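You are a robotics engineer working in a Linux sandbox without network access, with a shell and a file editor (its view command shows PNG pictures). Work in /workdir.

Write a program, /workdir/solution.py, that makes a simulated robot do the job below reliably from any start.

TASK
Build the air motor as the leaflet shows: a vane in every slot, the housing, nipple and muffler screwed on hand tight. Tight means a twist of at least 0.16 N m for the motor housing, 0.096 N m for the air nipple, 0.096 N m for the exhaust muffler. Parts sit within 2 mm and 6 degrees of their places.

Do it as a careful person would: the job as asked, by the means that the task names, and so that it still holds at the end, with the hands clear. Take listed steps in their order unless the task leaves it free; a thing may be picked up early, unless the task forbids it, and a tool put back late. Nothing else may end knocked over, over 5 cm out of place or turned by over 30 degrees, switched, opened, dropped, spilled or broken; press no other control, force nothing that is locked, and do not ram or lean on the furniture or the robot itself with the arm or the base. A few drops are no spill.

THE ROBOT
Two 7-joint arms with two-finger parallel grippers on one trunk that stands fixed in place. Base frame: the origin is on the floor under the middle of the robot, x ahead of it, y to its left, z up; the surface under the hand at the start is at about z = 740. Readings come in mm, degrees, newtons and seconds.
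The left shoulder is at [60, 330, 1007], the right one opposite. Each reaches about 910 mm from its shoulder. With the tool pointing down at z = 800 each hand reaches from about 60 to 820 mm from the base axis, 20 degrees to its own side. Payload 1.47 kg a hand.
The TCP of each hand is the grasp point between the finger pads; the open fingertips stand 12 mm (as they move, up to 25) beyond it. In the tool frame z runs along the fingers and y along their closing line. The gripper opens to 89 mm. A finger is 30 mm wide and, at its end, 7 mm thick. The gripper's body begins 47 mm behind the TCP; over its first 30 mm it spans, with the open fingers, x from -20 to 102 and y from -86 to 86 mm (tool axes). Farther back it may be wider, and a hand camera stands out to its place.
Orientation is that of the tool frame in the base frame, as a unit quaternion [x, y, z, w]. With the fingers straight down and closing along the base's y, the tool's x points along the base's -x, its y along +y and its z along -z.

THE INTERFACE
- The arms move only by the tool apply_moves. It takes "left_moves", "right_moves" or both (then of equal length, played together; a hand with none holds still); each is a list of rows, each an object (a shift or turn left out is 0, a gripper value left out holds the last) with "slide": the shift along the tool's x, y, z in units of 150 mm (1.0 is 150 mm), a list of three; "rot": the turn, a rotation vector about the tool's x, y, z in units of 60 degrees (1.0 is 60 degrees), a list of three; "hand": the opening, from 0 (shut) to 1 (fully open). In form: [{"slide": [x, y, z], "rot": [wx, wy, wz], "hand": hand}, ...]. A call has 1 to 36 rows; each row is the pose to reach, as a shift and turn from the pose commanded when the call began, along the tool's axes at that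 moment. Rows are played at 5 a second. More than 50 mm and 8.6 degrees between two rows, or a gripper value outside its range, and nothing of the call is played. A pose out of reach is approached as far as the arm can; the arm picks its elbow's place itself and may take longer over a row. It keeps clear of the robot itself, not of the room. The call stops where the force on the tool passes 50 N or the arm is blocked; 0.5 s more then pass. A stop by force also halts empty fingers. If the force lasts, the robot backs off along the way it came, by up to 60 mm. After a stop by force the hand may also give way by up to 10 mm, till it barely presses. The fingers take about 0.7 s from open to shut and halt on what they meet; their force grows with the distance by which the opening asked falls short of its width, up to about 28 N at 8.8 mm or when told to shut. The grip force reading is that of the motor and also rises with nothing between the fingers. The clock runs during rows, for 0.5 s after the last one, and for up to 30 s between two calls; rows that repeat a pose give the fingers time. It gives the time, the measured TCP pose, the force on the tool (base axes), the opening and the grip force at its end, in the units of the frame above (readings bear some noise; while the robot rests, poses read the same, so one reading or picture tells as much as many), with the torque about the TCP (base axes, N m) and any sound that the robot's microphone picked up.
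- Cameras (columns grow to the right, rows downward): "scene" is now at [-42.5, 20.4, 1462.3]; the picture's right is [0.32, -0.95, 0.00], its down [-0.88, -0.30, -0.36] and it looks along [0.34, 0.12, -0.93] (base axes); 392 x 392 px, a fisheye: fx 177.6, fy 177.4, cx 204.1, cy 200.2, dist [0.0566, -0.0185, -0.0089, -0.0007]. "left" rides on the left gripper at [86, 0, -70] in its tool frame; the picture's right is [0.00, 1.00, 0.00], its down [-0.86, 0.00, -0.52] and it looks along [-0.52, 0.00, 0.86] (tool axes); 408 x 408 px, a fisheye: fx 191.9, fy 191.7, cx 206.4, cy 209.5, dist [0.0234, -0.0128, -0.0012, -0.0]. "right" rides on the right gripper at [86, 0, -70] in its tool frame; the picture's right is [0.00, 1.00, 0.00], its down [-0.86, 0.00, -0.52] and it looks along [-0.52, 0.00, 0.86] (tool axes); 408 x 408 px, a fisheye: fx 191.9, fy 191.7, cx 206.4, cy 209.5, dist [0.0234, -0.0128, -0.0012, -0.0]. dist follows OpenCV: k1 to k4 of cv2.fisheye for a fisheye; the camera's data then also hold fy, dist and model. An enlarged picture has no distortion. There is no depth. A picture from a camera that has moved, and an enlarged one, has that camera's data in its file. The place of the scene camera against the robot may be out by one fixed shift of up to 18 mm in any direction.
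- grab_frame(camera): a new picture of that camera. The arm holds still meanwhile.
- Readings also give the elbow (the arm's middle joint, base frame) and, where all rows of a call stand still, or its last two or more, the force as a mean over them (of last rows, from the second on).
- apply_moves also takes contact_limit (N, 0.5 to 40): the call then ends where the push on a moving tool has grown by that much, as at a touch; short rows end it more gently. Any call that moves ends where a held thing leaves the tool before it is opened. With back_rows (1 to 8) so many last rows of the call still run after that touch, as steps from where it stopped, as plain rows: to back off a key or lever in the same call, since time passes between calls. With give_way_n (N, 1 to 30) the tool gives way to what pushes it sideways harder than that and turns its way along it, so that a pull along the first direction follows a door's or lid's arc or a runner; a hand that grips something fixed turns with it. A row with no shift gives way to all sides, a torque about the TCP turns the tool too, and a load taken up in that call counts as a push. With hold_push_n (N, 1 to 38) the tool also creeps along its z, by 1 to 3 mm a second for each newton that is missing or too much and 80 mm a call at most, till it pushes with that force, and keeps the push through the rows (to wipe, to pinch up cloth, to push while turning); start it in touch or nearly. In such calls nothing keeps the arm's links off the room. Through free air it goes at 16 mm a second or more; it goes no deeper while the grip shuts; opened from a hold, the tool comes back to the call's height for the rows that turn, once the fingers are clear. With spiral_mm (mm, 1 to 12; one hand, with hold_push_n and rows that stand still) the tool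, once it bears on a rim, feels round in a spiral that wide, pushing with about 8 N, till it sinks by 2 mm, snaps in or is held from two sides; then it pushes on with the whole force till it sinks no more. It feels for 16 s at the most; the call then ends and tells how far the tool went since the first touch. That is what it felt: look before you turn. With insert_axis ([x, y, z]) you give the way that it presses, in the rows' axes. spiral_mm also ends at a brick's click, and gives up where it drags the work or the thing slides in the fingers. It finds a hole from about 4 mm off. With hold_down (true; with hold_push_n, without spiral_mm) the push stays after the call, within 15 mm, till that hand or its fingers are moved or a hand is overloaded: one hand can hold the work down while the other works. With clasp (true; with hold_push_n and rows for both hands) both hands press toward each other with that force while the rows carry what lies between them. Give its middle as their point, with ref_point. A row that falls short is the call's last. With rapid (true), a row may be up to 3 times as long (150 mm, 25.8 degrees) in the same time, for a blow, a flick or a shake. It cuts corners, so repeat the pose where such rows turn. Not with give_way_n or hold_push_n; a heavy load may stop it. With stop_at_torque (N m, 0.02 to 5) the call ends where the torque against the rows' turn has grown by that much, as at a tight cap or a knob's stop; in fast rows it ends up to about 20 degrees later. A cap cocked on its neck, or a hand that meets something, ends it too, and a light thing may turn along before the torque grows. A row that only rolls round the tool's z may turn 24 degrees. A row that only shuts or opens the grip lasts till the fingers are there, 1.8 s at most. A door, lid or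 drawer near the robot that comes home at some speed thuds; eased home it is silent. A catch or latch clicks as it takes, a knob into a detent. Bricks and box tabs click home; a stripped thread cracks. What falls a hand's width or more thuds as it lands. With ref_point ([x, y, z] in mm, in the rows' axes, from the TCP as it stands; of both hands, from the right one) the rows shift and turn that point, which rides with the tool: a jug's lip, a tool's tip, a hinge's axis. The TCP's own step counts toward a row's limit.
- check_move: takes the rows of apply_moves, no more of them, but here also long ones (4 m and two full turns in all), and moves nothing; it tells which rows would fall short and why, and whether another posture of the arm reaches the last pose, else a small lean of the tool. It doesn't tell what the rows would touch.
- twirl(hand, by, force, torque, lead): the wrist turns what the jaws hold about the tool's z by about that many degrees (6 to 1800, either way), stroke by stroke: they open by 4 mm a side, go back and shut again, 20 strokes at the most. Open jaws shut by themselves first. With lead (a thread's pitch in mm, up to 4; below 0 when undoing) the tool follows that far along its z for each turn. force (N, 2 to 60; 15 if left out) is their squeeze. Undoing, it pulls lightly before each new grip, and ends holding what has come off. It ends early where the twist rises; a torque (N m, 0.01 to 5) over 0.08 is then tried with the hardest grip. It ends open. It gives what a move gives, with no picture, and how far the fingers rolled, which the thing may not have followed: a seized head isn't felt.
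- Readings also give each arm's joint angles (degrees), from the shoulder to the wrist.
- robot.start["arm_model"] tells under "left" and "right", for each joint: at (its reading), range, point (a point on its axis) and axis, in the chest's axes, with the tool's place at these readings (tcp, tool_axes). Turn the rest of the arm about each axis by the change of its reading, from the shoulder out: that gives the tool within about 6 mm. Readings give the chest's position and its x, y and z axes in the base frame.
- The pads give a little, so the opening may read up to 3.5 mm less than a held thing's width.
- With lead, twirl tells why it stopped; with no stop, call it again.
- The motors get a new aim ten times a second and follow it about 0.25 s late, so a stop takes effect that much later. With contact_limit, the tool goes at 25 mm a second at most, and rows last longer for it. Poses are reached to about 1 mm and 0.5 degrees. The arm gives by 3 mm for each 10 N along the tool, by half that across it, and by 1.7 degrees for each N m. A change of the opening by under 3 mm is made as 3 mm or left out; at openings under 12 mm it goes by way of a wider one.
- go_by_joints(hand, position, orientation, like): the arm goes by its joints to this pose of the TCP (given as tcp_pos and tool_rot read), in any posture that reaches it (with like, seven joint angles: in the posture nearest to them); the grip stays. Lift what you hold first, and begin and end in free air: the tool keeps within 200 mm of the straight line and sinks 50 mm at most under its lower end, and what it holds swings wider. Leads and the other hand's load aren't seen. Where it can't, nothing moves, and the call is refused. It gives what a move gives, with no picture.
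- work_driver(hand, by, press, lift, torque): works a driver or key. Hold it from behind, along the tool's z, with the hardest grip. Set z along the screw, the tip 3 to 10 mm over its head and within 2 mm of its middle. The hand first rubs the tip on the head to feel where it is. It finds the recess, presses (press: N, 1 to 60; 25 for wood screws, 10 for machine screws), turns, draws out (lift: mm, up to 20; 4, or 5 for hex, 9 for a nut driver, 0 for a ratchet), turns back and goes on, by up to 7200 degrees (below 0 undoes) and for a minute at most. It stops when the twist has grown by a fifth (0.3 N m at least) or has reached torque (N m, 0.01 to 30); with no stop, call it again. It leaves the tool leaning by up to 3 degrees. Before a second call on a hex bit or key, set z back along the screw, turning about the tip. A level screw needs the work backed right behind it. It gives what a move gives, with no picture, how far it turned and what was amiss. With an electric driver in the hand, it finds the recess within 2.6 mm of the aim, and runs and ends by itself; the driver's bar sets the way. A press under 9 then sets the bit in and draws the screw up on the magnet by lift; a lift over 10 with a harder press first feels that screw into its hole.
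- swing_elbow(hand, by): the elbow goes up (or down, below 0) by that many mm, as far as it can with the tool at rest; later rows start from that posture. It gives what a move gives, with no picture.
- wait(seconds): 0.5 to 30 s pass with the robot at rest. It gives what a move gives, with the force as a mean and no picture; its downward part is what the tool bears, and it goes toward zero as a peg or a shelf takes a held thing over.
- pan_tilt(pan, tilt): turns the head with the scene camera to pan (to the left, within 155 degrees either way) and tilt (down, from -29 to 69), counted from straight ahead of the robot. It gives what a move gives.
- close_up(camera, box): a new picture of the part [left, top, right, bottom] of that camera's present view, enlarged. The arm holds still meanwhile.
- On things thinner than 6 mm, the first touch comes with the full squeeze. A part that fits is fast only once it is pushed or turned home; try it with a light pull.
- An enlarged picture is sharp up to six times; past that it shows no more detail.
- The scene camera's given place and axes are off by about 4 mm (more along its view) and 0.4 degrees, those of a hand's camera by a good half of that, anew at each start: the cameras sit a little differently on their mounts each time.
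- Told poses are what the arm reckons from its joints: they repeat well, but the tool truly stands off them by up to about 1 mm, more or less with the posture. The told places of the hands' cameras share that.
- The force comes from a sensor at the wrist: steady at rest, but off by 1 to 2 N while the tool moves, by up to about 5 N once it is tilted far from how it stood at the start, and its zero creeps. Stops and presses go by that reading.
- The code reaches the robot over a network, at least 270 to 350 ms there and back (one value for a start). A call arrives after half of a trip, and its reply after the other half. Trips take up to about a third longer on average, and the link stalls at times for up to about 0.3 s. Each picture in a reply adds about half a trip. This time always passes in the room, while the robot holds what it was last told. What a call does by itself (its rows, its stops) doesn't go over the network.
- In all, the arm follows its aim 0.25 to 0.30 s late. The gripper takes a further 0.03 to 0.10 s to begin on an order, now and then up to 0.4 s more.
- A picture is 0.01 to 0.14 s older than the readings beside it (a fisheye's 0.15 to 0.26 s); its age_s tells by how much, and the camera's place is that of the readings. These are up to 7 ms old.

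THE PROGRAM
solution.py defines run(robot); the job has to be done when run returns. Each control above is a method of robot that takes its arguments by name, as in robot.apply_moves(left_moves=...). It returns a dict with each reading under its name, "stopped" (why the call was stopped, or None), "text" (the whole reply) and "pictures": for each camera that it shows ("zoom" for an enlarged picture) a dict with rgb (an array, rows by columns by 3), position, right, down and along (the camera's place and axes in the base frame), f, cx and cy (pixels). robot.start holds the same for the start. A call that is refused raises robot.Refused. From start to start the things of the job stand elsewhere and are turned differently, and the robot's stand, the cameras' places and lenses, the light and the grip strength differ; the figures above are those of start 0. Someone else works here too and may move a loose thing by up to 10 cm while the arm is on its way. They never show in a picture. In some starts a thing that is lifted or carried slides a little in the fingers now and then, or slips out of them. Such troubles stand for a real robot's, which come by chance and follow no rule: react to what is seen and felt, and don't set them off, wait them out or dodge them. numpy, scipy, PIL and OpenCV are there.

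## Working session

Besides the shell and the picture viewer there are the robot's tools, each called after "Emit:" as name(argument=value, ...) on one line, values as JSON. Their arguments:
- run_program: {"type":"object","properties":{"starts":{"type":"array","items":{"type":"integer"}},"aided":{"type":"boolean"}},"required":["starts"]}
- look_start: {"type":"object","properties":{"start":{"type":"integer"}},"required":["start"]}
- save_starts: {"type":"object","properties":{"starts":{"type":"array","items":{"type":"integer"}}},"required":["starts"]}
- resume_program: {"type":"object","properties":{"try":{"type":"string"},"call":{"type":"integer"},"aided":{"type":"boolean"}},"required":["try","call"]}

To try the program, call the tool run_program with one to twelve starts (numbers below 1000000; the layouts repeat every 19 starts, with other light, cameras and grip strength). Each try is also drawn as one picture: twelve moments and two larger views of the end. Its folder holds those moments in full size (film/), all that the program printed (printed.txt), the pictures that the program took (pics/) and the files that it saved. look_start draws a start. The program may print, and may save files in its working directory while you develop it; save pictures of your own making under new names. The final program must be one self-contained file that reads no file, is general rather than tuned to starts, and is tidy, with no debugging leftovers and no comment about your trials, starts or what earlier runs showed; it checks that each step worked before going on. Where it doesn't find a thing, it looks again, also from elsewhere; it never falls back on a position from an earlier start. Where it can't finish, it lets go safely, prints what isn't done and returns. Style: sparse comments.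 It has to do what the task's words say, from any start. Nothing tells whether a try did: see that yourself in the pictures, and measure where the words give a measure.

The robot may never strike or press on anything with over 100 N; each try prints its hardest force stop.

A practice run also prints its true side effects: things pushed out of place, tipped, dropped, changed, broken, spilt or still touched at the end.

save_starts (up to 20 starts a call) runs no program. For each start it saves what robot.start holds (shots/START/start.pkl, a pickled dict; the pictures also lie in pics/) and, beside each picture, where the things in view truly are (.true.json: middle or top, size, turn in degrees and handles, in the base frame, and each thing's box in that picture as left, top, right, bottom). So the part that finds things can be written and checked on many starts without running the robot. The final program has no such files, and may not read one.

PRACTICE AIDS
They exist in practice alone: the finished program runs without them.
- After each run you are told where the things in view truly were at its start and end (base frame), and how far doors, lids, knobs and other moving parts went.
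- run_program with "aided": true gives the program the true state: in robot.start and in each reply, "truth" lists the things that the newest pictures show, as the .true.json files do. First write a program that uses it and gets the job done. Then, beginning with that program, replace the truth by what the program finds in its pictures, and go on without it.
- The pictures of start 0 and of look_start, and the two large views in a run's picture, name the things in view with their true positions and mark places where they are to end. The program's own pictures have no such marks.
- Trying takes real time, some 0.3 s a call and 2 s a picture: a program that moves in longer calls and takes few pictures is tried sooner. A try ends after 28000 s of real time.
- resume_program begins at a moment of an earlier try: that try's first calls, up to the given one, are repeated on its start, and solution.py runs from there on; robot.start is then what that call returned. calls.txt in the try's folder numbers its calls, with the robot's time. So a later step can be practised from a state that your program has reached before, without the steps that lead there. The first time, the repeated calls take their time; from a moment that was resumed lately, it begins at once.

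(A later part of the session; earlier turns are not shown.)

```bash
cd /workdir && cat src/c_zfind* src/d_arm*
```

```text
# ---------------------------------------------------------------- finding things on the bench

def spins(period, step):
    return [turn(Z * a) for a in np.arange(0, period or 1, step)]


def resting(shape, lean, height, rolls=(0,), step=7.5):
    """Poses of a shape that leans over by an angle, with its middle at a height above the origin."""
    return [S @ shift(z=height) @ turn(X * lean) @ turn(Z * roll) @ shift(z=-shape.height / 2)
            for S in spins(360, step) for roll in rolls]


# How each thing shows up from afar: its colour, the level and size of that patch, and its poses about the patch.
LOOKS = {
    MANIFOLD: ('bright', DECK, 60, spins(180, 5)),
    VANE_RACK: ('brown', 16, 90, [turn(Z * a) for a in range(-6, 7, 2)]),
    BEARING_RACK: ('brown', 15, 100, [turn(Z * a) for a in range(-6, 7, 2)]),
    HOUSING: ('red', 40, 36, spins(60, 10)),
    PLATE: ('brass', 8, 29, [shift()]),
    LINER: ('dark', 20, 32, spins(360, 45)),
    ROTOR: ('steel', 38, 24, spins(60, 10) + resting(ROTOR, 27, 37.6, (0, 20, 40), 30)),
    MUFFLER: ('brass', 9, 15, resting(MUFFLER, 96, 8.2)),
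    NIPPLE: ('steel', 9, 15, resting(NIPPLE, 90, 8.5, (0, 30))),
    BEARING: ('blue and steel', 8, 12, [shift()]),
    VANE: ('umber', 2, 10, []),
}
# How a part may lie after a fall: its greatest lean, the step between leans, and its turns about its own axis.
TUMBLES = {HOUSING: (180, 15, (0, 30)), PLATE: (180, 15, (0,)), LINER: (90, 15, (0, 120, 240)), ROTOR: (120, 12, (0, 30)),
           MUFFLER: (120, 12, (0, 30)), NIPPLE: (120, 10, (0, 30)), BEARING: (90, 15, (0,)), VANE: (90, 10, (0, 45, 90, 135))}
IN_RING = Shape('ring').ring(DECK, 10.5, x=PORT_X).hull
END_FOR_END = shift(z=28.9) @ turn(X * 180)
ANY_POSE = (9, 9, 9, 15, 15, 15)


def middle_of(shape, T):
    return apply(T, Z * shape.height / 2)


def room(points, things, most=30.0):
    """How far each point is from the nearest of the things."""
    gaps = np.full(points.shape[:-1], float(most))
    for shape, T in things:
        near = norm(points - middle_of(shape, T), axis=-1) < math.hypot(shape.radius, shape.height / 2) + 1.5 * most
        if near.any():
            gaps[near] = np.minimum(gaps[near], shape.distance(apply(inv(T), points[near])))
    return gaps


def sure(shape):
    """The score from which a fit is believed; the nipple is nearly as grey as the bench."""
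    return {NIPPLE: 0.4, BEARING: 0.58}.get(shape, 0.45)


def is_square(shape, T):
    """Whether a thing rests on a level face."""
    return tilt(T) < 4 or shape is VANE and abs(T[2, :3]).max() > 0.99


def lies_level(shape, T):
    return shape in (NIPPLE, MUFFLER) and 84 < tilt(T) < 102


def underside(shape, T):
    """The level on which a thing rests; a lying hexagon is taken to rest on a flat."""
    return apply(T, Z * 14.5)[2] - 8.55 if lies_level(shape, T) else apply(T, shape.hull)[:, 2].min()


def leeway(shape, T):
    """How far a thing that rests on the bench may differ from a pose that was tried."""
    return (9, 9, 0.15, 0.2, 0.2, 15) if is_square(shape, T) else (9, 9, 0.7, 3, 3, 15)


def levelled(shape, T, bench):
    """A pose that was seen nearly level, or nearly on the bench, made exactly so."""
    if is_square(shape, T):
        k, middle = abs(T[2, :3]).argmax(), middle_of(shape, T)
        T = pose(middle) @ turn(np.degrees(np.cross(T[:3, k] * np.sign(T[2, k]), Z))) @ pose(-middle) @ T
    height = underside(shape, T) - bench
    return shift(z=-height) @ T if height < 1.5 else T


def find_hole(view, shape, T):
    """Turns a liner or end plate to where the picture shows its dowel hole."""
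    level = 36 if shape is LINER else 6
    hole = Shape('hole').ring(level, 2.65, x=PIN_X).edges[0]
    return max((T @ S for S in spins(360, 2)), key=lambda S: view.match(hole, S, blur=view.scale(spot(S)) * 0.3)[0])


def patches(view, shape, bench, wanted, known, count):
    """The most telling patches of a shape's colour and size that the known things don't account for."""
    colour, level, size, _ = LOOKS[shape]
    span = np.arange(-400, 400, 2.0)
    cells = view.on_level(np.full(2, view.size / 2), bench + level) + grid(span, span, [0]).reshape(len(span), -1, 3)
    pixels = view.project(cells)
    mask = sample(view.colours[colour] * view.mask, pixels) * view.shows(pixels) * wanted(cells)
    mask[mask > 0] *= view.unhidden(view.on_level(pixels[mask > 0], bench), known, 3)
    patch = cv2.GaussianBlur(mask, (0, 0), size / 3.3) - cv2.GaussianBlur(mask, (0, 0), size / 1.6)
    peaks = (patch == cv2.dilate(patch, np.ones((size // 2 * 2 + 1,) * 2))) & (patch > 0.02)
    return pixels[peaks][np.argsort(-patch[peaks])[:count]]


def footing(view, pixel, shape, bench, known):
    """Where a shape that shows at a pixel rests, be it on the bench or on one of the known things."""
    points = np.array([view.on_level(pixel, bench + z) for z in np.arange(LOOKS[shape][1], 130, 2)])
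    return points[view.unhidden(points, known).argmax()] - Z * LOOKS[shape][1]


def credit(view, shape, T, known):
    """1 for a pose in plain sight, less where known things hide most of it and 0 where it cannot be."""
    points = apply(T, view.edges(shape, T)[:, :3])
    if not len(points) or (room(apply(T, shape.hull), known, 1) < 0.5).mean() > 0.7:
        return 0.0
    if shape is VANE and view.share('umber', apply(T, grid([-2, 2], [0], range(14, 35, 3)))) < 0.4:
        return 0.0
    return min(1.0, view.unhidden(points, known).mean() / 0.6)


def relief(centre, reach, bench, known):
    """A function that tells the height of the bench or of what stands on it, thin things aside."""
    span = np.arange(-reach, reach, 2.0)
    cells = grid(span, span, np.arange(0, 100, 2.0)) + np.r_[centre[:2], bench]
    heights = np.where(room(cells, known, 1) < 0.5, cells[:, 2], bench).reshape(len(span), len(span), -1).max(2)
    heights = cv2.erode(heights.T.astype(np.float32), np.ones((3, 3)))
    return lambda points: sample(heights, (points[..., :2] - centre[:2] + reach) / 2)


def likely_poses(view, shape, seed, radius, bench, known):
    """Out of all the ways in which a part may rest near a seed point, the ones that suit a picture best."""
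    most, stride, rolls = TUMBLES[shape]
    height = relief(seed, radius + shape.radius + shape.height / 2, bench, known)
    step = max(1.2, shape.radius / 11, radius / 22)
    shifts, found = disc(radius, step), [(-1, pose(seed))]
    for lean in range(0, most + 1, stride):
        for T in resting(shape, lean, 0, rolls, stride / max(math.sin(math.radians(lean)), 0.3)):
            points = apply(pose(seed) @ T, shape.hull[::1 + len(shape.hull) // 60])
            rises = (height(points + shifts[:, None]) - points[:, 2]).max(1)
            T = pose(seed + Z * rises[len(rises) // 2]) @ T
            shifts[:, 2] = rises - rises[len(rises) // 2]
            rows = view.edges(shape, T, (), 150)
            if len(rows) > 12:
                scores = view.match(rows, T, shifts, 0.6 * step * view.scale(spot(T)))
                found.append((scores.max() * math.sqrt(len(rows)), pose(shifts[scores.argmax()]) @ T))
    return [T for _, T in sorted(found, key=lambda item: -item[0])[:25]]


def fullest_fit(views, shape, fits):
    """Of fits in unlike poses, the one that accounts for the most."""
    return max(fits, key=lambda item: item[1] * math.sqrt(sum(len(view.edges(shape, item[0])) for view in views)))


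def recognise(views, shape, poses, radius, known, depth=0):
    """Pose and score of the shape within radius of one of the poses, and within depth of its level."""
    view = views[0]
    step = float(np.clip(max(2.2 / view.scale(spot(poses[0])), radius / (10 if depth else 16)), 1, 4))
    shifts = np.vstack([disc(radius, step) + Z * z for z in np.linspace(-depth, depth, 1 + int(depth / step))])
    found, starts = [(poses[0], 0.0)], search(views, shape, poses, shifts, (), step / 2, 6)
    if shape is NIPPLE:
        starts += [T @ END_FOR_END for T in starts[:3] if abs(tilt(T) - 90) < 25]
    for T in starts:
        spread = ANY_POSE if depth else leeway(shape, T)
        if shape in (LINER, PLATE) and tilt(T) < 45:
            T = find_hole(view, shape, fit(views, shape, T, spread, known, 0.6 + step)[0])
        T, score = fit(views, shape, T, spread, known, 0.6 + step)
        if shape is MANIFOLD:
            T = max((T, T @ turn(Z * 180)), key=lambda S: view.share('red', apply(S, IN_RING)))
        found.append((T, score * credit(view, shape, T, known)))
    return fullest_fit(views, shape, found)


def find_stand(view, shape, near):
    """A leaflet stand by its front edge: the first of the clearest long edges behind the given point."""
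    offsets, yaws = np.arange(0, 140.0, 0.5), np.arange(-22, 22.1, 0.5)
    scores = np.array([view.match(shape.edges[0], pose(near) @ turn(Z * yaw), offsets[:, None] * X) for yaw in yaws])
    first = np.argmax(scores.max(0) > 0.96 * scores.max())
    return scores.max(), pose(near + X * (offsets[first] - 4)) @ turn(Z * yaws[scores[:, first].argmax()])


# ---------------------------------------------------------------- arms

FULL_OPENING = 89.0
CAMERA_MOUNT = pose((85.6, 0, -70.2)) @ turn(Y * -31.3) @ turn(Z * 90)
EASY_POSTURE = np.array([0, 10, 0, 110, 0, 90, 0.0])


class Kinematics:
    """The kinematics of one arm."""

    def __init__(self, start, side):
        model = start['arm_model'][side]
        chest = pose(start['chest position'], np.array(start['chest axes']).T)
        self.at, self.limits = np.array(model['at']), np.array(model['range'])
        self.points = apply(chest, model['point'])
        self.axes = unit(np.array(model['axis']) @ chest[:3, :3].T)
        self.tool = chest @ pose(model['tcp'], np.array(model['tool_axes']).T)
        self.shoulder = self.points[0]

    def forward(self, joints):
        T, points, axes = np.eye(4), [], []
        for point, axis, change in zip(self.points, self.axes, joints - self.at):
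            points.append(apply(T, point))
            axes.append(T[:3, :3] @ axis)
            S = turn(axis * change)
            S[:3, 3] = point - S[:3, :3] @ point
            T = T @ S
        return T @ self.tool, np.array(points), np.array(axes)

    def solve(self, goal):
        """Joint angles for a tool pose, or None where it is out of reach."""
        joints = EASY_POSTURE.copy()
        T, _, axes = self.forward(joints)
        joints[0] = heading(spot(goal) - self.shoulder) * axes[0, 2]
        joints[6] = wrap(yaw_of(goal) - yaw_of(T) - joints[0] * axes[0, 2]) * np.sign(axes[6, 2])
        for _ in range(25):
            T, points, axes = self.forward(joints)
            error = np.r_[(spot(goal) - spot(T)) / 300, np.radians(turn_of(goal @ inv(T)))]
            if norm(error) < 2e-3:
                joints[6] = wrap(joints[6])
                return joints
            J = np.c_[np.cross(axes, spot(T) - points) / 300, axes].T
            change = np.degrees(J.T @ np.linalg.solve(J @ J.T + 1e-3 * np.eye(6), error))
            joints += change * min(1, 25 / abs(change).max())
        return None

    def slack(self, goal):
        """Degrees left to the nearest joint limit; below 0 where the pose is not well within reach."""
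        joints = self.solve(pose(4 * unit((spot(goal) - self.shoulder) * [1, 1, 0])) @ goal)
        if joints is None:
            return -1.0
        return min((joints - self.limits[:, 0]).min(), (self.limits[:, 1] - joints).min())


class Arm:
    def __init__(self, link, side):
        self.link, self.side, self.sign = link, side, 1 if side == 'left' else -1
        self.kinematics = Kinematics(link.reading, side)
        self.mount, self.calibrated = CAMERA_MOUNT, False
        self.lens = link.reading['pictures'][side]
        self.home = pose((300, 450 * self.sign, 1000)) @ aim(90 * self.sign)
        self.aimed, self.asked = self.tool, FULL_OPENING

    def read(self, name):
        return np.array(self.link.reading[f'{self.side}_{name}'], float)

    @property
    def tool(self):
        return pose(self.read('tcp_pos'), Rotation.from_quat(self.read('tool_rot')).as_matrix())

    frame = tool

    @property
    def opening(self):
        return float(self.read('opening'))

    @property
    def empty(self):
        """Whether the fingers have come as far as they were asked to."""
        return self.opening < self.asked + 1

    def stretch(self, tool):
        """How far the wrist is from the shoulder at a tool pose."""
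        return norm(apply(tool, Z * -260) - self.kinematics.shoulder)

    def strain(self, tool):
        """Grows as the wrist gets far from the shoulder, and as the last joint nears the end of its range."""
        twist = abs(wrap(yaw_of(tool) - heading(spot(tool) - self.kinematics.shoulder)))
        return self.stretch(tool) / 80 + max(0, 35 - twist) / 2

    def fingers(self, opening=None):
        return fingers_shape(round(self.opening if opening is None else opening)), self.tool

    def look(self, point, radius, masked=(-1, 1)):
        """An enlarged picture of the sphere about a point."""
        Q = apply(inv(self.tool @ self.mount), point)
        middle = np.array([self.lens['cx'], self.lens['cy']]) + unit(Q[:2]) * self.lens['f'] * math.radians(angle(Q, Z))
        size = self.lens['rgb'].shape[0]
        half = int(np.clip(self.lens['f'] * math.atan2(radius, norm(Q)), 34, size / 2 - 1))
        u, v = np.clip(middle, half, size - half).astype(int).tolist()
        reply = self.link.ask('close_up', camera=self.side, box=[u - half, v - half, u + half, v + half])
        hand = hand_points(round(self.opening))
        fingers = [apply(self.tool, hand[(hand[:, 2] > -22) & (hand[:, 1] * k > 0)]) for k in masked]
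        return View(reply['pictures']['zoom'], self.tool @ self.mount, fingers)

    def calibrate(self):
        """Finds where the camera really sits from the outline of the open fingers."""
        tool = self.tool
        views = [self.look(apply(tool, (0, y, 2)), 26, ()) for y in (-47, 47)]
        shifts = grid(*[np.arange(-9, 9.1, 1.0)] * 3) @ tool[:3, :3].T
        scores = sum(view.match(view.edges(OPEN_FINGERS, tool), tool, shifts, 4) for view in views)
        T, score = fit(views, OPEN_FINGERS, pose(shifts[scores.argmax()]) @ tool, (9, 9, 9, 0.25, 0.25, 0.25), reach=1.2)
        if score > 0.7:
            self.mount, self.calibrated = inv(T) @ tool @ self.mount, True

    def nudge(self, steps, opening=None, **options):
        """Runs through poses given from the last commanded one, one a row; True unless the move was stopped."""
        hand = {} if opening is None else {'hand': min(1.0, opening / FULL_OPENING)}
        self.asked = self.asked if opening is None else opening
        for first in range(0, len(steps), 36):
            base = inv(steps[first - 1]) if first else np.eye(4)
            rows = [{'slide': (spot(base @ T) / 150).tolist(), 'rot': (turn_of(base @ T) / 60).tolist(), **hand}
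                    for T in steps[first:first + 36]]
            if self.link.call('apply_moves', **{f'{self.side}_moves': rows}, **options)['stopped']:
                self.aimed = self.tool
                return False
        miss = inv(self.aimed @ steps[-1]) @ self.tool
        share = 0.35 if norm(spot(miss)) < 1.5 and norm(turn_of(miss)) < 1 else 1
        self.aimed = self.aimed @ steps[-1] @ pose(share * spot(miss)) @ turn(share * turn_of(miss))
        return True

    def play(self, poses, opening=None, **options):
        return self.nudge([inv(self.aimed) @ T for T in poses], opening, **options)

    def go(self, poses, opening=None):
        if not self.play(poses, opening):
            raise Trouble(f'the {self.side} arm stopped on its way: {self.link.reading["stopped"]}')

    def route(self, start, goal, step=45.0):
        """Rows from pose to pose, turning the way that keeps the last joint within its range."""
        spin = wrap(yaw_of(goal) - yaw_of(start))
        way = spot(goal) - spot(start)
        ends = [self.kinematics.solve(T) for T in (start, goal)] if abs(spin) > 25 or norm(way[:2]) > 60 else [None]
        if all(joints is not None for joints in ends):
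            wrist = (ends[1][6] - ends[0][6]) * self.sign
            spin = wrist + wrap(spin - wrist)
        lean = turn_of(inv(turn(Z * spin) @ start) @ goal)
        count = max(1, math.ceil(norm(way) / step), math.ceil((abs(spin) + norm(lean)) / 8))
        return [pose(spot(start) + t * way, (turn(Z * spin * t) @ start @ turn(lean * t))[:3, :3])
                for t in np.arange(1, count + 1) / count]

    def move(self, goal, opening=None, step=45.0, rest=0, **options):
        return self.play(self.route(self.aimed, goal, step) + [goal] * rest, opening, **options)

    def lift(self, height, step, rest=0):
        goal = shift(z=height) @ self.aimed
        self.go(self.route(self.aimed, goal, step) + [goal] * rest)

    def settle(self, goal, **options):
        """Repeats a move that has missed, by way of a detour since the joints ignore very small steps."""
        for _ in range(2):
            if norm((spot(goal) - spot(self.tool)) * [1, 1, 0.7]) > 0.7 or norm(turn_of(inv(self.tool) @ goal)) > 0.6:
                self.play(self.route(self.aimed, shift(z=2) @ goal, 10) + [goal] * 2, **options)

    def touch(self, depth, force=4):
        """Goes down slowly till the hand meets something; False where it doesn't."""
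        return not self.play([shift(z=-z) @ self.aimed for z in np.arange(1, depth + 0.5)], contact_limit=force)

    def wiggle(self):
        """Circles by a hair while bearing down lightly, so that a part slides in over its chamfer."""
        steps = [turn(Z * 90 * k) @ shift(1, 0, -1 - k / 7) for k in range(8)] + [shift(z=-1.5)]
        self.play([pose(spot(S)) @ self.aimed for S in steps])

    def rub(self, radius, force):
        """Goes round in small circles while pushing down with a force."""
        steps = [pose(turn(Z * 45 * k)[:3, 0] * radius) for k in range(24)]
        self.nudge(steps + [np.eye(4)] * 2, hold_push_n=force)
        self.aimed = self.tool

    def grip(self, opening):
        self.nudge([np.eye(4)], opening)
        return self.opening

    def withdraw(self):
        """Goes up and back to the waiting place without turning, and takes the posture with the widest reach there."""
        for mask in (Z, np.ones(3)):
            way = (spot(self.home) - spot(self.aimed)) * mask
            self.play([pose(way * t) @ self.aimed for t in np.linspace(0, 1, 2 + int(norm(way) / 30))[1:]])
            if mask is Z and self.read('joint angles')[1] > 0:
                self.link.call('swing_elbow', hand=self.side, by=150)
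                self.aimed = self.tool
        with suppress(Trouble):
            self.link.call('go_by_joints', hand=self.side, position=spot(self.home).tolist(),
                           orientation=Rotation.from_matrix(self.home[:3, :3]).as_quat().tolist(),
                           like=self.kinematics.solve(self.home).tolist())
        self.aimed = self.tool

    def is_at(self, goal):
        return norm(spot(self.tool) - spot(goal)) < 6 and norm(turn_of(inv(self.tool) @ goal)) < 4


class Link:
    """The robot and its latest readings."""

    def __init__(self, robot):
        self.robot, self.reading = robot, robot.start

    def call(self, name, **arguments):
        self.reading = self.ask(name, **arguments)
        return self.reading

    def ask(self, name, **arguments):
        try:
            return getattr(self.robot, name)(**arguments)
        except self.robot.Refused as refusal:
            raise Trouble(f'the robot refused: {refusal}') from refusal
```

```bash
cd /workdir && cat src/e_cell* src/f_plan*
```

```text
# ---------------------------------------------------------------- the bench and what is on it

SAFE_HEIGHT = 125.0
LOOSE_PARTS = (HOUSING, PLATE, LINER, ROTOR, MUFFLER, NIPPLE)


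class Thing:
    """A shape at a pose; it moves along with its carrier, be that the manifold or a hand."""

    def __init__(self, shape, T, carrier=None):
        self.shape, self.mishaps, self.vain_searches = shape, 0, 0
        self.put(T, carrier)
        self.source = carrier, self.local

    def put(self, T, carrier=None):
        self.carrier, self.local, self.lost = carrier, inv(carrier.frame) @ T if carrier else T, False

    def rests_on(self, base):
        return self is base or isinstance(self.carrier, Thing) and self.carrier.rests_on(base)

    @property
    def frame(self):
        return self.carrier.frame @ self.local if self.carrier else self.local

    @property
    def middle(self):
        return middle_of(self.shape, self.frame)


class Cell:
    """The arms, what they have seen on the bench, and the way between those things."""

    def __init__(self, robot):
        self.link = Link(robot)
        self.arms = [Arm(self.link, side) for side in ('left', 'right')]
        self.bench, self.centre, self.things = 740.0, None, []

    def all(self, shape):
        return [thing for thing in self.things if thing.shape is shape]

    def the(self, shape):
        return self.all(shape)[0]

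    def carried(self, carrier):
        return [thing for thing in self.things if thing.carrier is carrier]

    def others(self, *skip):
        return [(thing.shape, thing.frame) for thing in self.things if thing not in skip and not thing.lost]

    def clearance(self, tools, opening, others):
        """For each tool pose the hand's gap to the others and to the bench; farther back it needs more."""
        hand = hand_points(round(opening))
        allowance = np.interp(-hand[:, 2], (-5, 25, 110), (0, 3, 8))
        points = np.array([apply(tool, hand) for tool in tools])
        return (room(points, others) - allowance).min(1), (points[..., 2] - self.bench - allowance).min(1)

    def leaflets(self):
        return [(shape, T) for shape, T in self.others() if shape in (LEAFLET, LEAFLET_BACK)]

    def clear_of_stands(self, tools):
        return self.clearance(tools, FULL_OPENING, self.leaflets())[0].min() > 12

    def travel(self, arm, goal, opening=None):
        """Goes up, across and down to a tool pose, with the other arm out of the way."""
        for other in self.arms:
            if other is not arm and norm(spot(other.tool) - spot(other.home)) > 20:
                self.transit(other, other.home)
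        self.transit(arm, goal, opening)

    def transit(self, arm, goal, opening=None):
        """Where the arm falls short on the way, it tries once more from a fresh posture."""
        ends = [apply(thing.local, [(0, 0, -5), (0, 0, thing.shape.height)]) for thing in self.carried(arm)]
        outline = np.vstack([hand_points(20), *ends])

        def raised(T):
            return shift(z=max(0, self.bench + SAFE_HEIGHT - apply(T, outline)[:, 2].min())) @ T

        for _ in range(2):
            start, end = raised(arm.aimed), raised(goal)
            rows = arm.route(arm.aimed, start, 25)
            if opening is not None and start[2, 3] > arm.aimed[2, 3]:
                arm.go(rows)
                rows = []
            arm.go(rows + self.crossing(arm, start, end) + [end] * 2, opening)
            if arm.is_at(end):
                if end[2, 3] > goal[2, 3]:
                    arm.go(arm.route(end, goal, 25) + [goal] * 2)
                if arm.is_at(goal):
                    return
            note('SHORT', arm.side, show(goal), show(arm.tool), arm.read('joint angles'))
            arm.withdraw()
        arm.kinematics.limits[6] *= 0.95
        raise Trouble(f'the {arm.side} arm fell short of its aim')

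    def crossing(self, arm, start, end):
        """Rows between two raised poses, drawn back as far as the leaflets and the arm's reach need."""
        for back in (0, 40, 90, 150, 220):
            a, b = shift(-back) @ start, shift(-back) @ end
            rows = arm.route(a, b)
            if self.clear_of_stands(rows) and all(arm.kinematics.slack(T) > 0 for T in rows[::3]):
                break
        return arm.route(start, a) + rows + arm.route(b, end) if back else rows

    def see(self, arm, thing, radius=8.0, spread=None, guesses=(np.eye(4),)):
        """Looks at a thing where it should be, and corrects its pose; gives the picture, or None where it isn't there."""
        shape, T = thing.shape, thing.frame
        view = arm.look(thing.middle, math.hypot(shape.radius, shape.height / 3) + radius + 3)
        others = self.others(thing) + [arm.fingers()]
        T, score = locate(view, shape, [T @ S for S in guesses], radius, spread or leeway(shape, T), others)
        note('see', view, thing, T, score, others)
        if score > sure(shape):
            thing.put(T, thing.carrier)
            return view
        return None

    def expect(self, arm, thing, *arguments):
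        if not self.see(arm, thing, *arguments):
            thing.lost = True
            raise Trouble(f'the {thing.shape.name} is not where it was')

    def in_sight(self, arm, thing):
        """Whether most of a thing should show in an arm's camera."""
        lines = np.linspace(apply(thing.frame, thing.shape.hull[::7]), spot(arm.tool @ arm.mount), 60)[1:]
        return (room(lines, self.others(thing) + [arm.fingers()]).min(0) > 0).mean() > 0.5

    def see_manifold(self, arm):
        self.expect(arm, self.the(MANIFOLD), 6, (6, 6, 2, 0.3, 0.3, 8), [turn(Z * a) for a in (0, -7, 7, -15, 15)])

    def see_held(self, arm, part):
        """Measures how a part sits in the fingers; False where it isn't there. A vane held flat hardly shows."""
        shape, T, axes = part.shape, part.frame, arm.tool[:3, :3]
        view = arm.look(part.middle, math.hypot(shape.radius, shape.height / 2) + 10)
        others = [] if shape is VANE else [arm.fingers()]
        flat = shape is VANE and abs(part.local[1, 1]) > 0.7
        spread = (1.5, 0.02, 0.6, 0.02, 1.5, 0.02) if flat else (1.5, 1, 0.3, 0.7, 1.5, 1)
        T, score = best_fit(fit([view], shape, T, spread, others, reach, axes=axes) for reach in (1, 2.5))
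        if not flat:
            slid = [arm.tool @ shift(z=z) @ turn(Y * a) @ part.local for z, a in product((0, 2.5), (-4, 0, 4))]
            other, better = best_fit(fit([view], shape, S, (1, 1, 1.5, 0.7, 4, 2), others, 2, axes=axes) for S in slid)
            note('slid', score, better)
            if better > score + 0.04:
                T, score = other, better
        note('held', view, part, T, score, others)
        if score > sure(shape) - 0.1:
            part.put(T, arm)
        return flat or score > sure(shape) - 0.1


# ---------------------------------------------------------------- looking for things

class Survey(Cell):
    def on_bench(self, points):
        """Which points lie on the part of the bench where the motor's parts can be."""
        off = points - self.centre
        return (abs(off[..., 0]) < 262) & (abs(off[..., 1]) < 500)

    def stations(self):
        """Hands and poses from which the bench around the manifold can be seen."""
        x, y, _ = self.centre
        places = [(arm, -55, dy) for arm in self.arms[::-1] for dy in (320, 80)]
        places += [(arm, dx, dy) for arm in self.arms for dx, dy in ((-150, -20), (-150, 200), (-100, 400))]
        return [(arm, shift(x + dx, y + dy * arm.sign, self.bench + 245) @ aim(90 * arm.sign)) for arm, dx, dy in places]

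    def viewpoints(self, point, offsets, height):
        """The handier arm and the poses in which its camera, at the given offsets, has a free sight of a point."""
        found = []
        for arm in sorted(self.arms, key=lambda arm: arm.stretch(pose(point) @ aim()) + 900 * len(self.carried(arm))):
            eyes = [np.r_[point[:2] + np.multiply(offset, (1, arm.sign)), self.bench + height] for offset in offsets]
            tools = [pose(eye) @ aim(90 * arm.sign) @ pose(-spot(arm.mount)) for eye in eyes
                     if room(np.linspace(point, eye, 40)[2:], self.others()).min() > 0]
            found.append((arm, [T for T in tools if arm.kinematics.slack(T) > 6 and self.clear_of_stands([T])]))
        return max(found, key=lambda item: min(len(item[1]), 3))

    def overview(self, arm, station, radius=215):
        self.travel(arm, station, None if self.carried(arm) else FULL_OPENING)
        if not arm.calibrated:
            arm.calibrate()
        return arm.look(np.r_[spot(station)[:2] + (10, 0), self.bench], radius)

    def walk_round(self, shape, T):
        """Brings a camera to up to three places apart, each with a free sight of a shape's top."""
        top = np.r_[middle_of(shape, T)[:2], apply(T, shape.hull)[:, 2].max()]
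        arm, tools = self.viewpoints(top, grid((60, 0, -60, -120), (-60, 0, 60)), 215)
        tools.sort(key=lambda tool: norm(spot(tool @ arm.mount) - top))
        visited = []
        for _ in tools[:3]:
            visited.append(max(tools, key=lambda tool: min([norm(spot(tool) - spot(S)) for S in visited] + [115])))
            self.travel(arm, visited[-1], None if self.carried(arm) else FULL_OPENING)
            yield arm

    def inspect(self, shape, poses, known, anyhow=False):
        """Pose and score of a shape near one of the poses, or lying anyhow there, from close pictures."""
        middle, radius = middle_of(shape, poses[0]), 14 + shape.radius / 5
        views = [arm.look(middle, shape.radius + shape.height / 3 + 25) for arm in self.walk_round(shape, poses[0])]
        if len(views) < 2:
            return poses[0], 0.0
        found = [recognise(views, shape, poses, radius, known, 12)]
        for view in views if anyhow else ():
            found.append(recognise(views, shape, likely_poses(view, shape, middle, radius, self.bench, known), 4, known, 4))
        T, score = fullest_fit(views, shape, found)
        note('inspect', views, Thing(shape, poses[0]), T, score, known)
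        return levelled(shape, T, self.bench), score

    def pick_out(self, arm, view, shape, known, wanted=None, count=3):
        """The pose of a shape that rests on the bench in an overview; None where it isn't seen."""
        def under(point):
            return [shift(*point[:2], self.bench) @ T for T in LOOKS[shape][3]]

        station, beside = arm.tool, known + [arm.fingers()]
        for pixel in patches(view, shape, self.bench, wanted or self.on_bench, beside, count):
            seed = footing(view, pixel, shape, self.bench, ())
            T, score = recognise([view], shape, under(seed), 6 + 0.7 * min(shape.radius, 90), beside)
            if shape in LOOSE_PARTS and score > (0.1 if shape is NIPPLE else 0.25):
                close = arm.look(middle_of(shape, T), shape.radius + shape.height / 3 + 25)
                T, score = recognise([close], shape, under(middle_of(shape, T)), 22, beside)
                note('confirm', close, Thing(shape, T), T, score, beside)
                if sure(shape) - 0.05 < score < sure(shape) + 0.12:
                    T, score = self.inspect(shape, under(middle_of(shape, T)), known)
                    if score <= sure(shape):
                        self.travel(arm, station)
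            if score > sure(shape):
                return T
        return None

    def find_manifold(self, known=()):
        def ahead(points):
            return (abs(points[..., 0] - 620) < 260) & (abs(points[..., 1]) < 330)

        left, right = self.arms
        for arm, x, y in ((left, 520, -30), (right, 520, 60), (left, 480, 150), (right, 480, -150)):
            view = self.overview(arm, shift(x, y, self.bench + 320) @ aim(90 * arm.sign), 300)
            T = self.pick_out(arm, view, MANIFOLD, list(known), ahead, 6)
            if T is not None:
                return T
        raise Trouble('the manifold is not to be seen')

    def find_furniture(self, arm):
        """Enters the rack and the leaflet stand on an arm's side, and the parts that the rack holds."""
        rack, stand = (VANE_RACK, LEAFLET) if arm.sign > 0 else (BEARING_RACK, LEAFLET_BACK)
        beside = self.centre + Y * 240 * arm.sign
        for station in [T for other, T in self.stations() if other is arm]:
            view = self.overview(arm, station)
            score, T = find_stand(view, stand, beside + X * 50)
            if not self.all(stand) and score > 0.6:
                self.things.append(Thing(stand, T))
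            T = self.pick_out(arm, view, rack, self.others(), lambda points: norm(points - beside, axis=-1) < 200)
            if T is not None and arm.calibrated:
                if not self.all(stand):
                    self.things.append(Thing(stand, pose(beside + X * 60)))
                self.things.append(Thing(rack, T))
                self.things += [Thing(shape, T @ place, self.the(rack)) for shape, place in RACK_PLACES[rack]]
                return
        raise Trouble(f'the {arm.side} rack is not to be seen')

    def survey(self):
        self.things = []
        for arm in self.arms:
            arm.withdraw()
        self.things.append(Thing(MANIFOLD, self.find_manifold()))
        self.centre = spot(self.the(MANIFOLD).frame) * [1, 1, 0] + Z * self.bench
        for arm in self.arms:
            self.find_furniture(arm)
        for arm, station in self.stations():
            view = self.overview(arm, station)
            for shape in LOOSE_PARTS:
                if not self.all(shape):
                    if not arm.is_at(station):
                        self.travel(arm, station)
                    T = self.pick_out(arm, view, shape, self.others())
                    self.things += [] if T is None else [Thing(shape, T)]
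            missing = [shape.name for shape in LOOSE_PARTS if not self.all(shape)]
            if not missing:
                return
        raise Trouble('not found: ' + ', '.join(missing))

    def candidates(self, arm, view, thing):
        """The likeliest poses of a lost part, from closer pictures of where it was and of patches of its colour."""
        shape, known = thing.shape, self.others(thing)
        alike = [(other, T) for other, T in known if other is shape] + self.leaflets()
        pixels = [pixel for masked in (known, alike)
                  for pixel in patches(view, shape, self.bench, self.on_bench, masked + [arm.fingers()], 3)]
        seeds = sorted((footing(view, pixel, shape, self.bench, known) for pixel in pixels),
                       key=lambda seed: norm((seed - thing.middle)[:2]))
        below = np.r_[thing.middle[:2], self.bench]
        if view.shows(view.project(below), 30):
            seeds.insert(1, below)
        found, radius = [], 26 + shape.radius / 2
        for k, seed in enumerate(seeds):
            if all(norm((seed - other)[:2]) > 12 for other in seeds[:k]) and all(score < 0.75 for _, score in found):
                close = arm.look(seed + Z * LOOKS[shape][1], radius + shape.radius + shape.height / 3)
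                close.discount(known)
                found.append(recognise([close], shape, likely_poses(close, shape, seed, radius, self.bench, known), 4, known, 4))
                note('confirm', close, Thing(shape, pose(seed)), *found[-1], known)
        found = [(T, score) for T, score in found if score > sure(shape) - 0.08 and self.on_bench(middle_of(shape, T))]
        return [T for T, _ in sorted(found, key=lambda item: -item[1])[:2]]

    def find_at(self, thing, base, place):
        """Looks for a lost part in or just above a place on the manifold or a rack."""
        shape, last = thing.shape, base.frame @ place
        leans = [np.eye(4)] + [S @ turn(X * 14) @ inv(S) for S in spins(360, 45)]
        poses = [pose(spot(last) + Z * z) @ lean @ pose(R=last[:3, :3]) @ S
                 for z, lean, S in product((6, 30), leans, spins(60 * (shape.period == 60), 10))]
        T, score = self.inspect(shape, poses, self.others(thing, *self.carried(thing)), True)
        if score > sure(shape):
            thing.put(T, base if norm(spot(T) - spot(last)) < 2.5 and tilt(T) < 5 else None)
        return not thing.lost

    def find_again(self, thing):
        """Looks for a lost thing, first around where it was."""
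        shape, known = thing.shape, self.others(thing, *self.carried(thing))
        if shape is MANIFOLD:
            return thing.put(self.find_manifold(self.others(*(other for other in self.things if other.rests_on(thing)))))
        base, place = (thing.carrier, thing.local) if thing.carrier else thing.source
        close = base and norm((spot(base.frame @ place) - thing.middle)[:2]) < 40
        if (close or base and thing.vain_searches) and self.find_at(thing, base, place):
            return
        near, tools = self.viewpoints(np.r_[thing.middle[:2], self.bench + 110], [(-20, -60), (-100, -60), (-160, -60)], 315)
        dismissed = []
        for arm, station in [(near, T) for T in tools[:2]] + self.stations():
            view = self.overview(arm, station)
            note('overview', view, thing)
            for guess in self.candidates(arm, view, thing):
                if all(norm(middle_of(shape, guess) - other) > 8 for other in dismissed):
                    T, score = self.inspect(shape, [guess], known, True)
                    if score > sure(shape):
                        return thing.put(T)
                    dismissed.append(middle_of(shape, guess))
        thing.vain_searches += 1
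        raise (Trouble if thing.vain_searches < 2 else Impasse)(f'the {shape.name} is not to be seen')


# ---------------------------------------------------------------- choosing a hand and a grasp

# A low grasp has so little to hold that the fingertips go down till they touch what the part lies on.
Grasp = namedtuple('Grasp', 'tool width opening cost low', defaults=(False,))
Plan = namedtuple('Plan', 'arm start grasp goal')

# Upright parts: the height of the fingertips on the part, its width there, and the opening to come down with.
HOLDS = {BEARING: (4, 26, 36), LINER: (16, 58, 70), ROTOR: (54, 9.9, 24), VANE: (27.5, 3, 14),
         PLATE: (7.5, 34, 46), HOUSING: (41, 64.7, 78), NIPPLE: (23, 12, 24), MUFFLER: (24, 14.5, 26)}
# Round parts that have fallen over: where along them they can be gripped, and their width there.
SIDE_HOLDS = {BEARING: [(4, 26)], LINER: [(18, 58), (30, 58)], ROTOR: [(28, 40), (68, 9.9)], PLATE: [(3, 58)],
              HOUSING: [(42, 64.7), (16, 64.7)], NIPPLE: [(14.5, 19)], MUFFLER: [(14.5, 19)]}
LEANS = {0: 0, 15: 8, -15: 8, 30: 20, -30: 20}
STEEP_LEANS = {30: 0, 37: 0, 45: 2, 53: 5, 60: 8}
CORNER = 11.5


def pinch(point, width, spin, pitch=0.0, along=0.0):
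    """Tool pose that has a point between the pads, 5 mm behind their tips and at the given tool x."""
    return pose(point) @ aim(spin, pitch) @ shift(x=-along, z=5 - tip(width))


def lowered(tool, width, level):
    """A tool pose shifted along z till the lowest point of the fingers is at a level."""
    hand = hand_points(round(width))
    return shift(z=level - apply(tool, hand[hand[:, 2] > 0])[:, 2].min()) @ tool


def twins(shape, T):
    """The poses that a part could just as well be said to have."""
    if shape in (VANE, LINER, BEARING):
        return [S for S in (T, T @ shift(z=shape.height) @ turn(X * 180)) if tilt(S) < 125]
    return [T]


def stands(shape, T):
    return min(map(tilt, twins(shape, T))) < (35 if shape is ROTOR else 8)


def upright_grasps(shape):
    level, width, opening = HOLDS[shape]
    spots = [(pitch, 0, cost) for pitch, cost in LEANS.items() if not pitch or shape is not BEARING]
    if shape is VANE:
        spots = [(pitch, along, cost + 12 * (along > 0)) for pitch, _, cost in spots for along in (-9, 9)]
    if shape is PLATE:
        spots = [(pitch, 9 * np.sign(pitch), cost) for pitch, _, cost in spots]
    for spin, (pitch, along, cost) in product(range(0, 360, 180 if shape is VANE else 15), spots):
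        yield Grasp(pinch(Z * (level + 5), width, spin, pitch, along), width, opening, cost)


def end_grasps(shape, T):
    """Grasps of a lying round part by its two ends."""
    up = unit(T[2, :3] * [1, 1, 0])
    middle = pose(Z * shape.height / 2, np.c_[np.cross(Z, up), Z, up])
    for spin, along, (pitch, cost) in product((0, 180), (0, -9, 9), LEANS.items()) if abs(tilt(T) - 90) < 13 else ():
        yield Grasp(middle @ pinch((0, 0, 0), shape.height, spin, pitch, along), shape.height,
                    shape.height + 7, 20 + cost + abs(along))


def tumbled_grasps(shape, T):
    """Grasps across a round part that lies anyhow, at any lean and as deep as may be."""
    for (level, width), lean, k, along, depth in product(SIDE_HOLDS[shape], range(-60, 61, 15), (-1, 1),
                                                         (0, -CORNER, CORNER), (3, 0, -2.5)):
        tool = pinch(Z * level, width, heading(T[2, :3]) + 90 + 90 * k, k * (tilt(T) - lean), along) @ shift(z=depth)
        yield Grasp(tool, width, width + 10, abs(lean) / 10 + abs(along) + 2 * (3 - depth) ** 2)
    yield from end_grasps(shape, T)


def fitting_grasps(shape, T):
    """Grasps of a lying fitting by its round top, leaning so that it can be stood up, by its hexagon and by its ends."""
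    up, top = heading(T[2, :3]), 11.3 if shape is NIPPLE else 14.5
    grasps = list(end_grasps(shape, T))
    for (lean, cost), k in product(STEEP_LEANS.items(), (-1, 1)):
        level = 18.5 + 3.5 / math.cos(math.radians(lean)) + (21 - top) * math.tan(math.radians(lean))
        grasps.append(Grasp(pinch(Z * level, top, up + 90 + 90 * k, k * lean, -CORNER * k), top, 26, cost))
    for z, k in product((15, 23, 7, 29, 0), (-1, 1)):
        grasps.append(Grasp(pinch(Z * z, 19, up + 90 + 90 * k, k * 90), 19, 26, abs(z - 15) / 3 - 5))
    return [grasp._replace(tool=inv(T) @ lowered(T @ grasp.tool, grasp.width, underside(shape, T) + 1.3)) for grasp in grasps]


def vane_grasps(T):
    """Grasps of a fallen vane with a corner of the leaning fingers: across it, which can stand it up, or by its ends."""
    k = int(abs(T[2, 1]) > abs(T[2, 0]))
    up, across = np.eye(3)[k] * np.sign(T[2, k]), (3, 10)[k]
    underside = pose(Z * VANE.height / 2 - up * (5, 1.5)[k], np.c_[Z, np.cross(up, Z), up])
    holds = [(x, 180, across, 0) for x in (13, 2, -10)] + [(0, 90, VANE.height, 30)]
    for (x, spin, width, cost), lean, side, gap in product(holds, (15, 30, 45, 60), (-1, 1), (10, 6)):
        tool = lowered(pinch(X * x, width, spin - 90 + 90 * side, side * lean, side * CORNER), width + gap, 1.3)
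        yield Grasp(underside @ tool, width, max(13, width + gap), cost + abs(lean - 40) / 3 + 20 - 2 * gap, True)


def grasps_of(shape, T):
    """The grasps of a part to which the open fingers can come straight down."""
    if tilt(T) < 4:
        return upright_grasps(shape)
    if stands(shape, T) or shape is VANE and tilt(T) < 25:
        grasps = upright_grasps(shape)
    elif shape is VANE:
        grasps = vane_grasps(T)
    else:
        grasps = fitting_grasps(shape, T) if lies_level(shape, T) else tumbled_grasps(shape, T)
    way = np.array([0, 8, 16, 24, 32])[:, None, None] * T[2, :3]
    return [grasp for grasp in grasps if shape.distance(apply(grasp.tool, hand_points(round(grasp.opening))) + way).min() > 1.8]


class Planner:
    """Rates tool poses for the things as they stand now."""

    def __init__(self, cell, *skip):
        self.cell, self.others, self.memory = cell, cell.others(*skip), {}

    def remember(self, rate, tool, detail):
        key = rate.__name__, (np.round(tool * [20, 20, 20, 2]) + 0.0).tobytes(), detail
        if key not in self.memory:
            self.memory[key] = rate(tool, detail)
        return self.memory[key]

    def tightness(self, tool, opening):
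        if angle(tool[:3, 2], -Z) > 65:
            return math.inf
        gaps, floor = self.cell.clearance([shift(z=z) @ tool for z in (0, 7, 25, 55, 85)], opening, self.others)
        return 40 / gaps[1:].min() if min(gaps.min(), floor[0]) > 0.7 else math.inf

    def reaches(self, tool, arm):
        return all(arm.kinematics.slack(shift(z=z) @ tool) > 6 for z in (0, 55))

    def best(self, options, arms=None):
        """The cheapest of the options (cost, [(tool, opening), ...], result) that some arm can work through."""
        rated = []
        for cost, stops, result in options:
            for tool, opening in stops:
                cost += self.remember(self.tightness, tool, opening) if cost < math.inf else 0
            if cost < math.inf:
                cost += abs(wrap(yaw_of(stops[0][0]) - yaw_of(stops[-1][0]))) / 90
                rated += [(cost + sum(arm.strain(tool) for tool, _ in stops), arm, stops, result)
                          for arm in arms or self.cell.arms if arms or not self.cell.carried(arm)]
        for _, arm, stops, result in sorted(rated, key=lambda item: item[0]):
            if all(self.remember(self.reaches, tool, arm) for tool, _ in stops):
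                return arm, result
        return None, None

    def carry(self, shape, T, goals):
        """A plan to take a shape from a pose to one of the goals (pose, cost), or None."""
        goals = [(goal, cost) for S, cost in goals for goal in twins(shape, S)]
        arm, choice = self.best(
            (grasp.cost + cost, [(start @ grasp.tool, grasp.opening), (goal @ grasp.tool, grasp.width + 7)], (start, grasp, goal))
            for start in twins(shape, T) for grasp in grasps_of(shape, start) for goal, cost in goals)
        return arm and Plan(arm, *choice)
```

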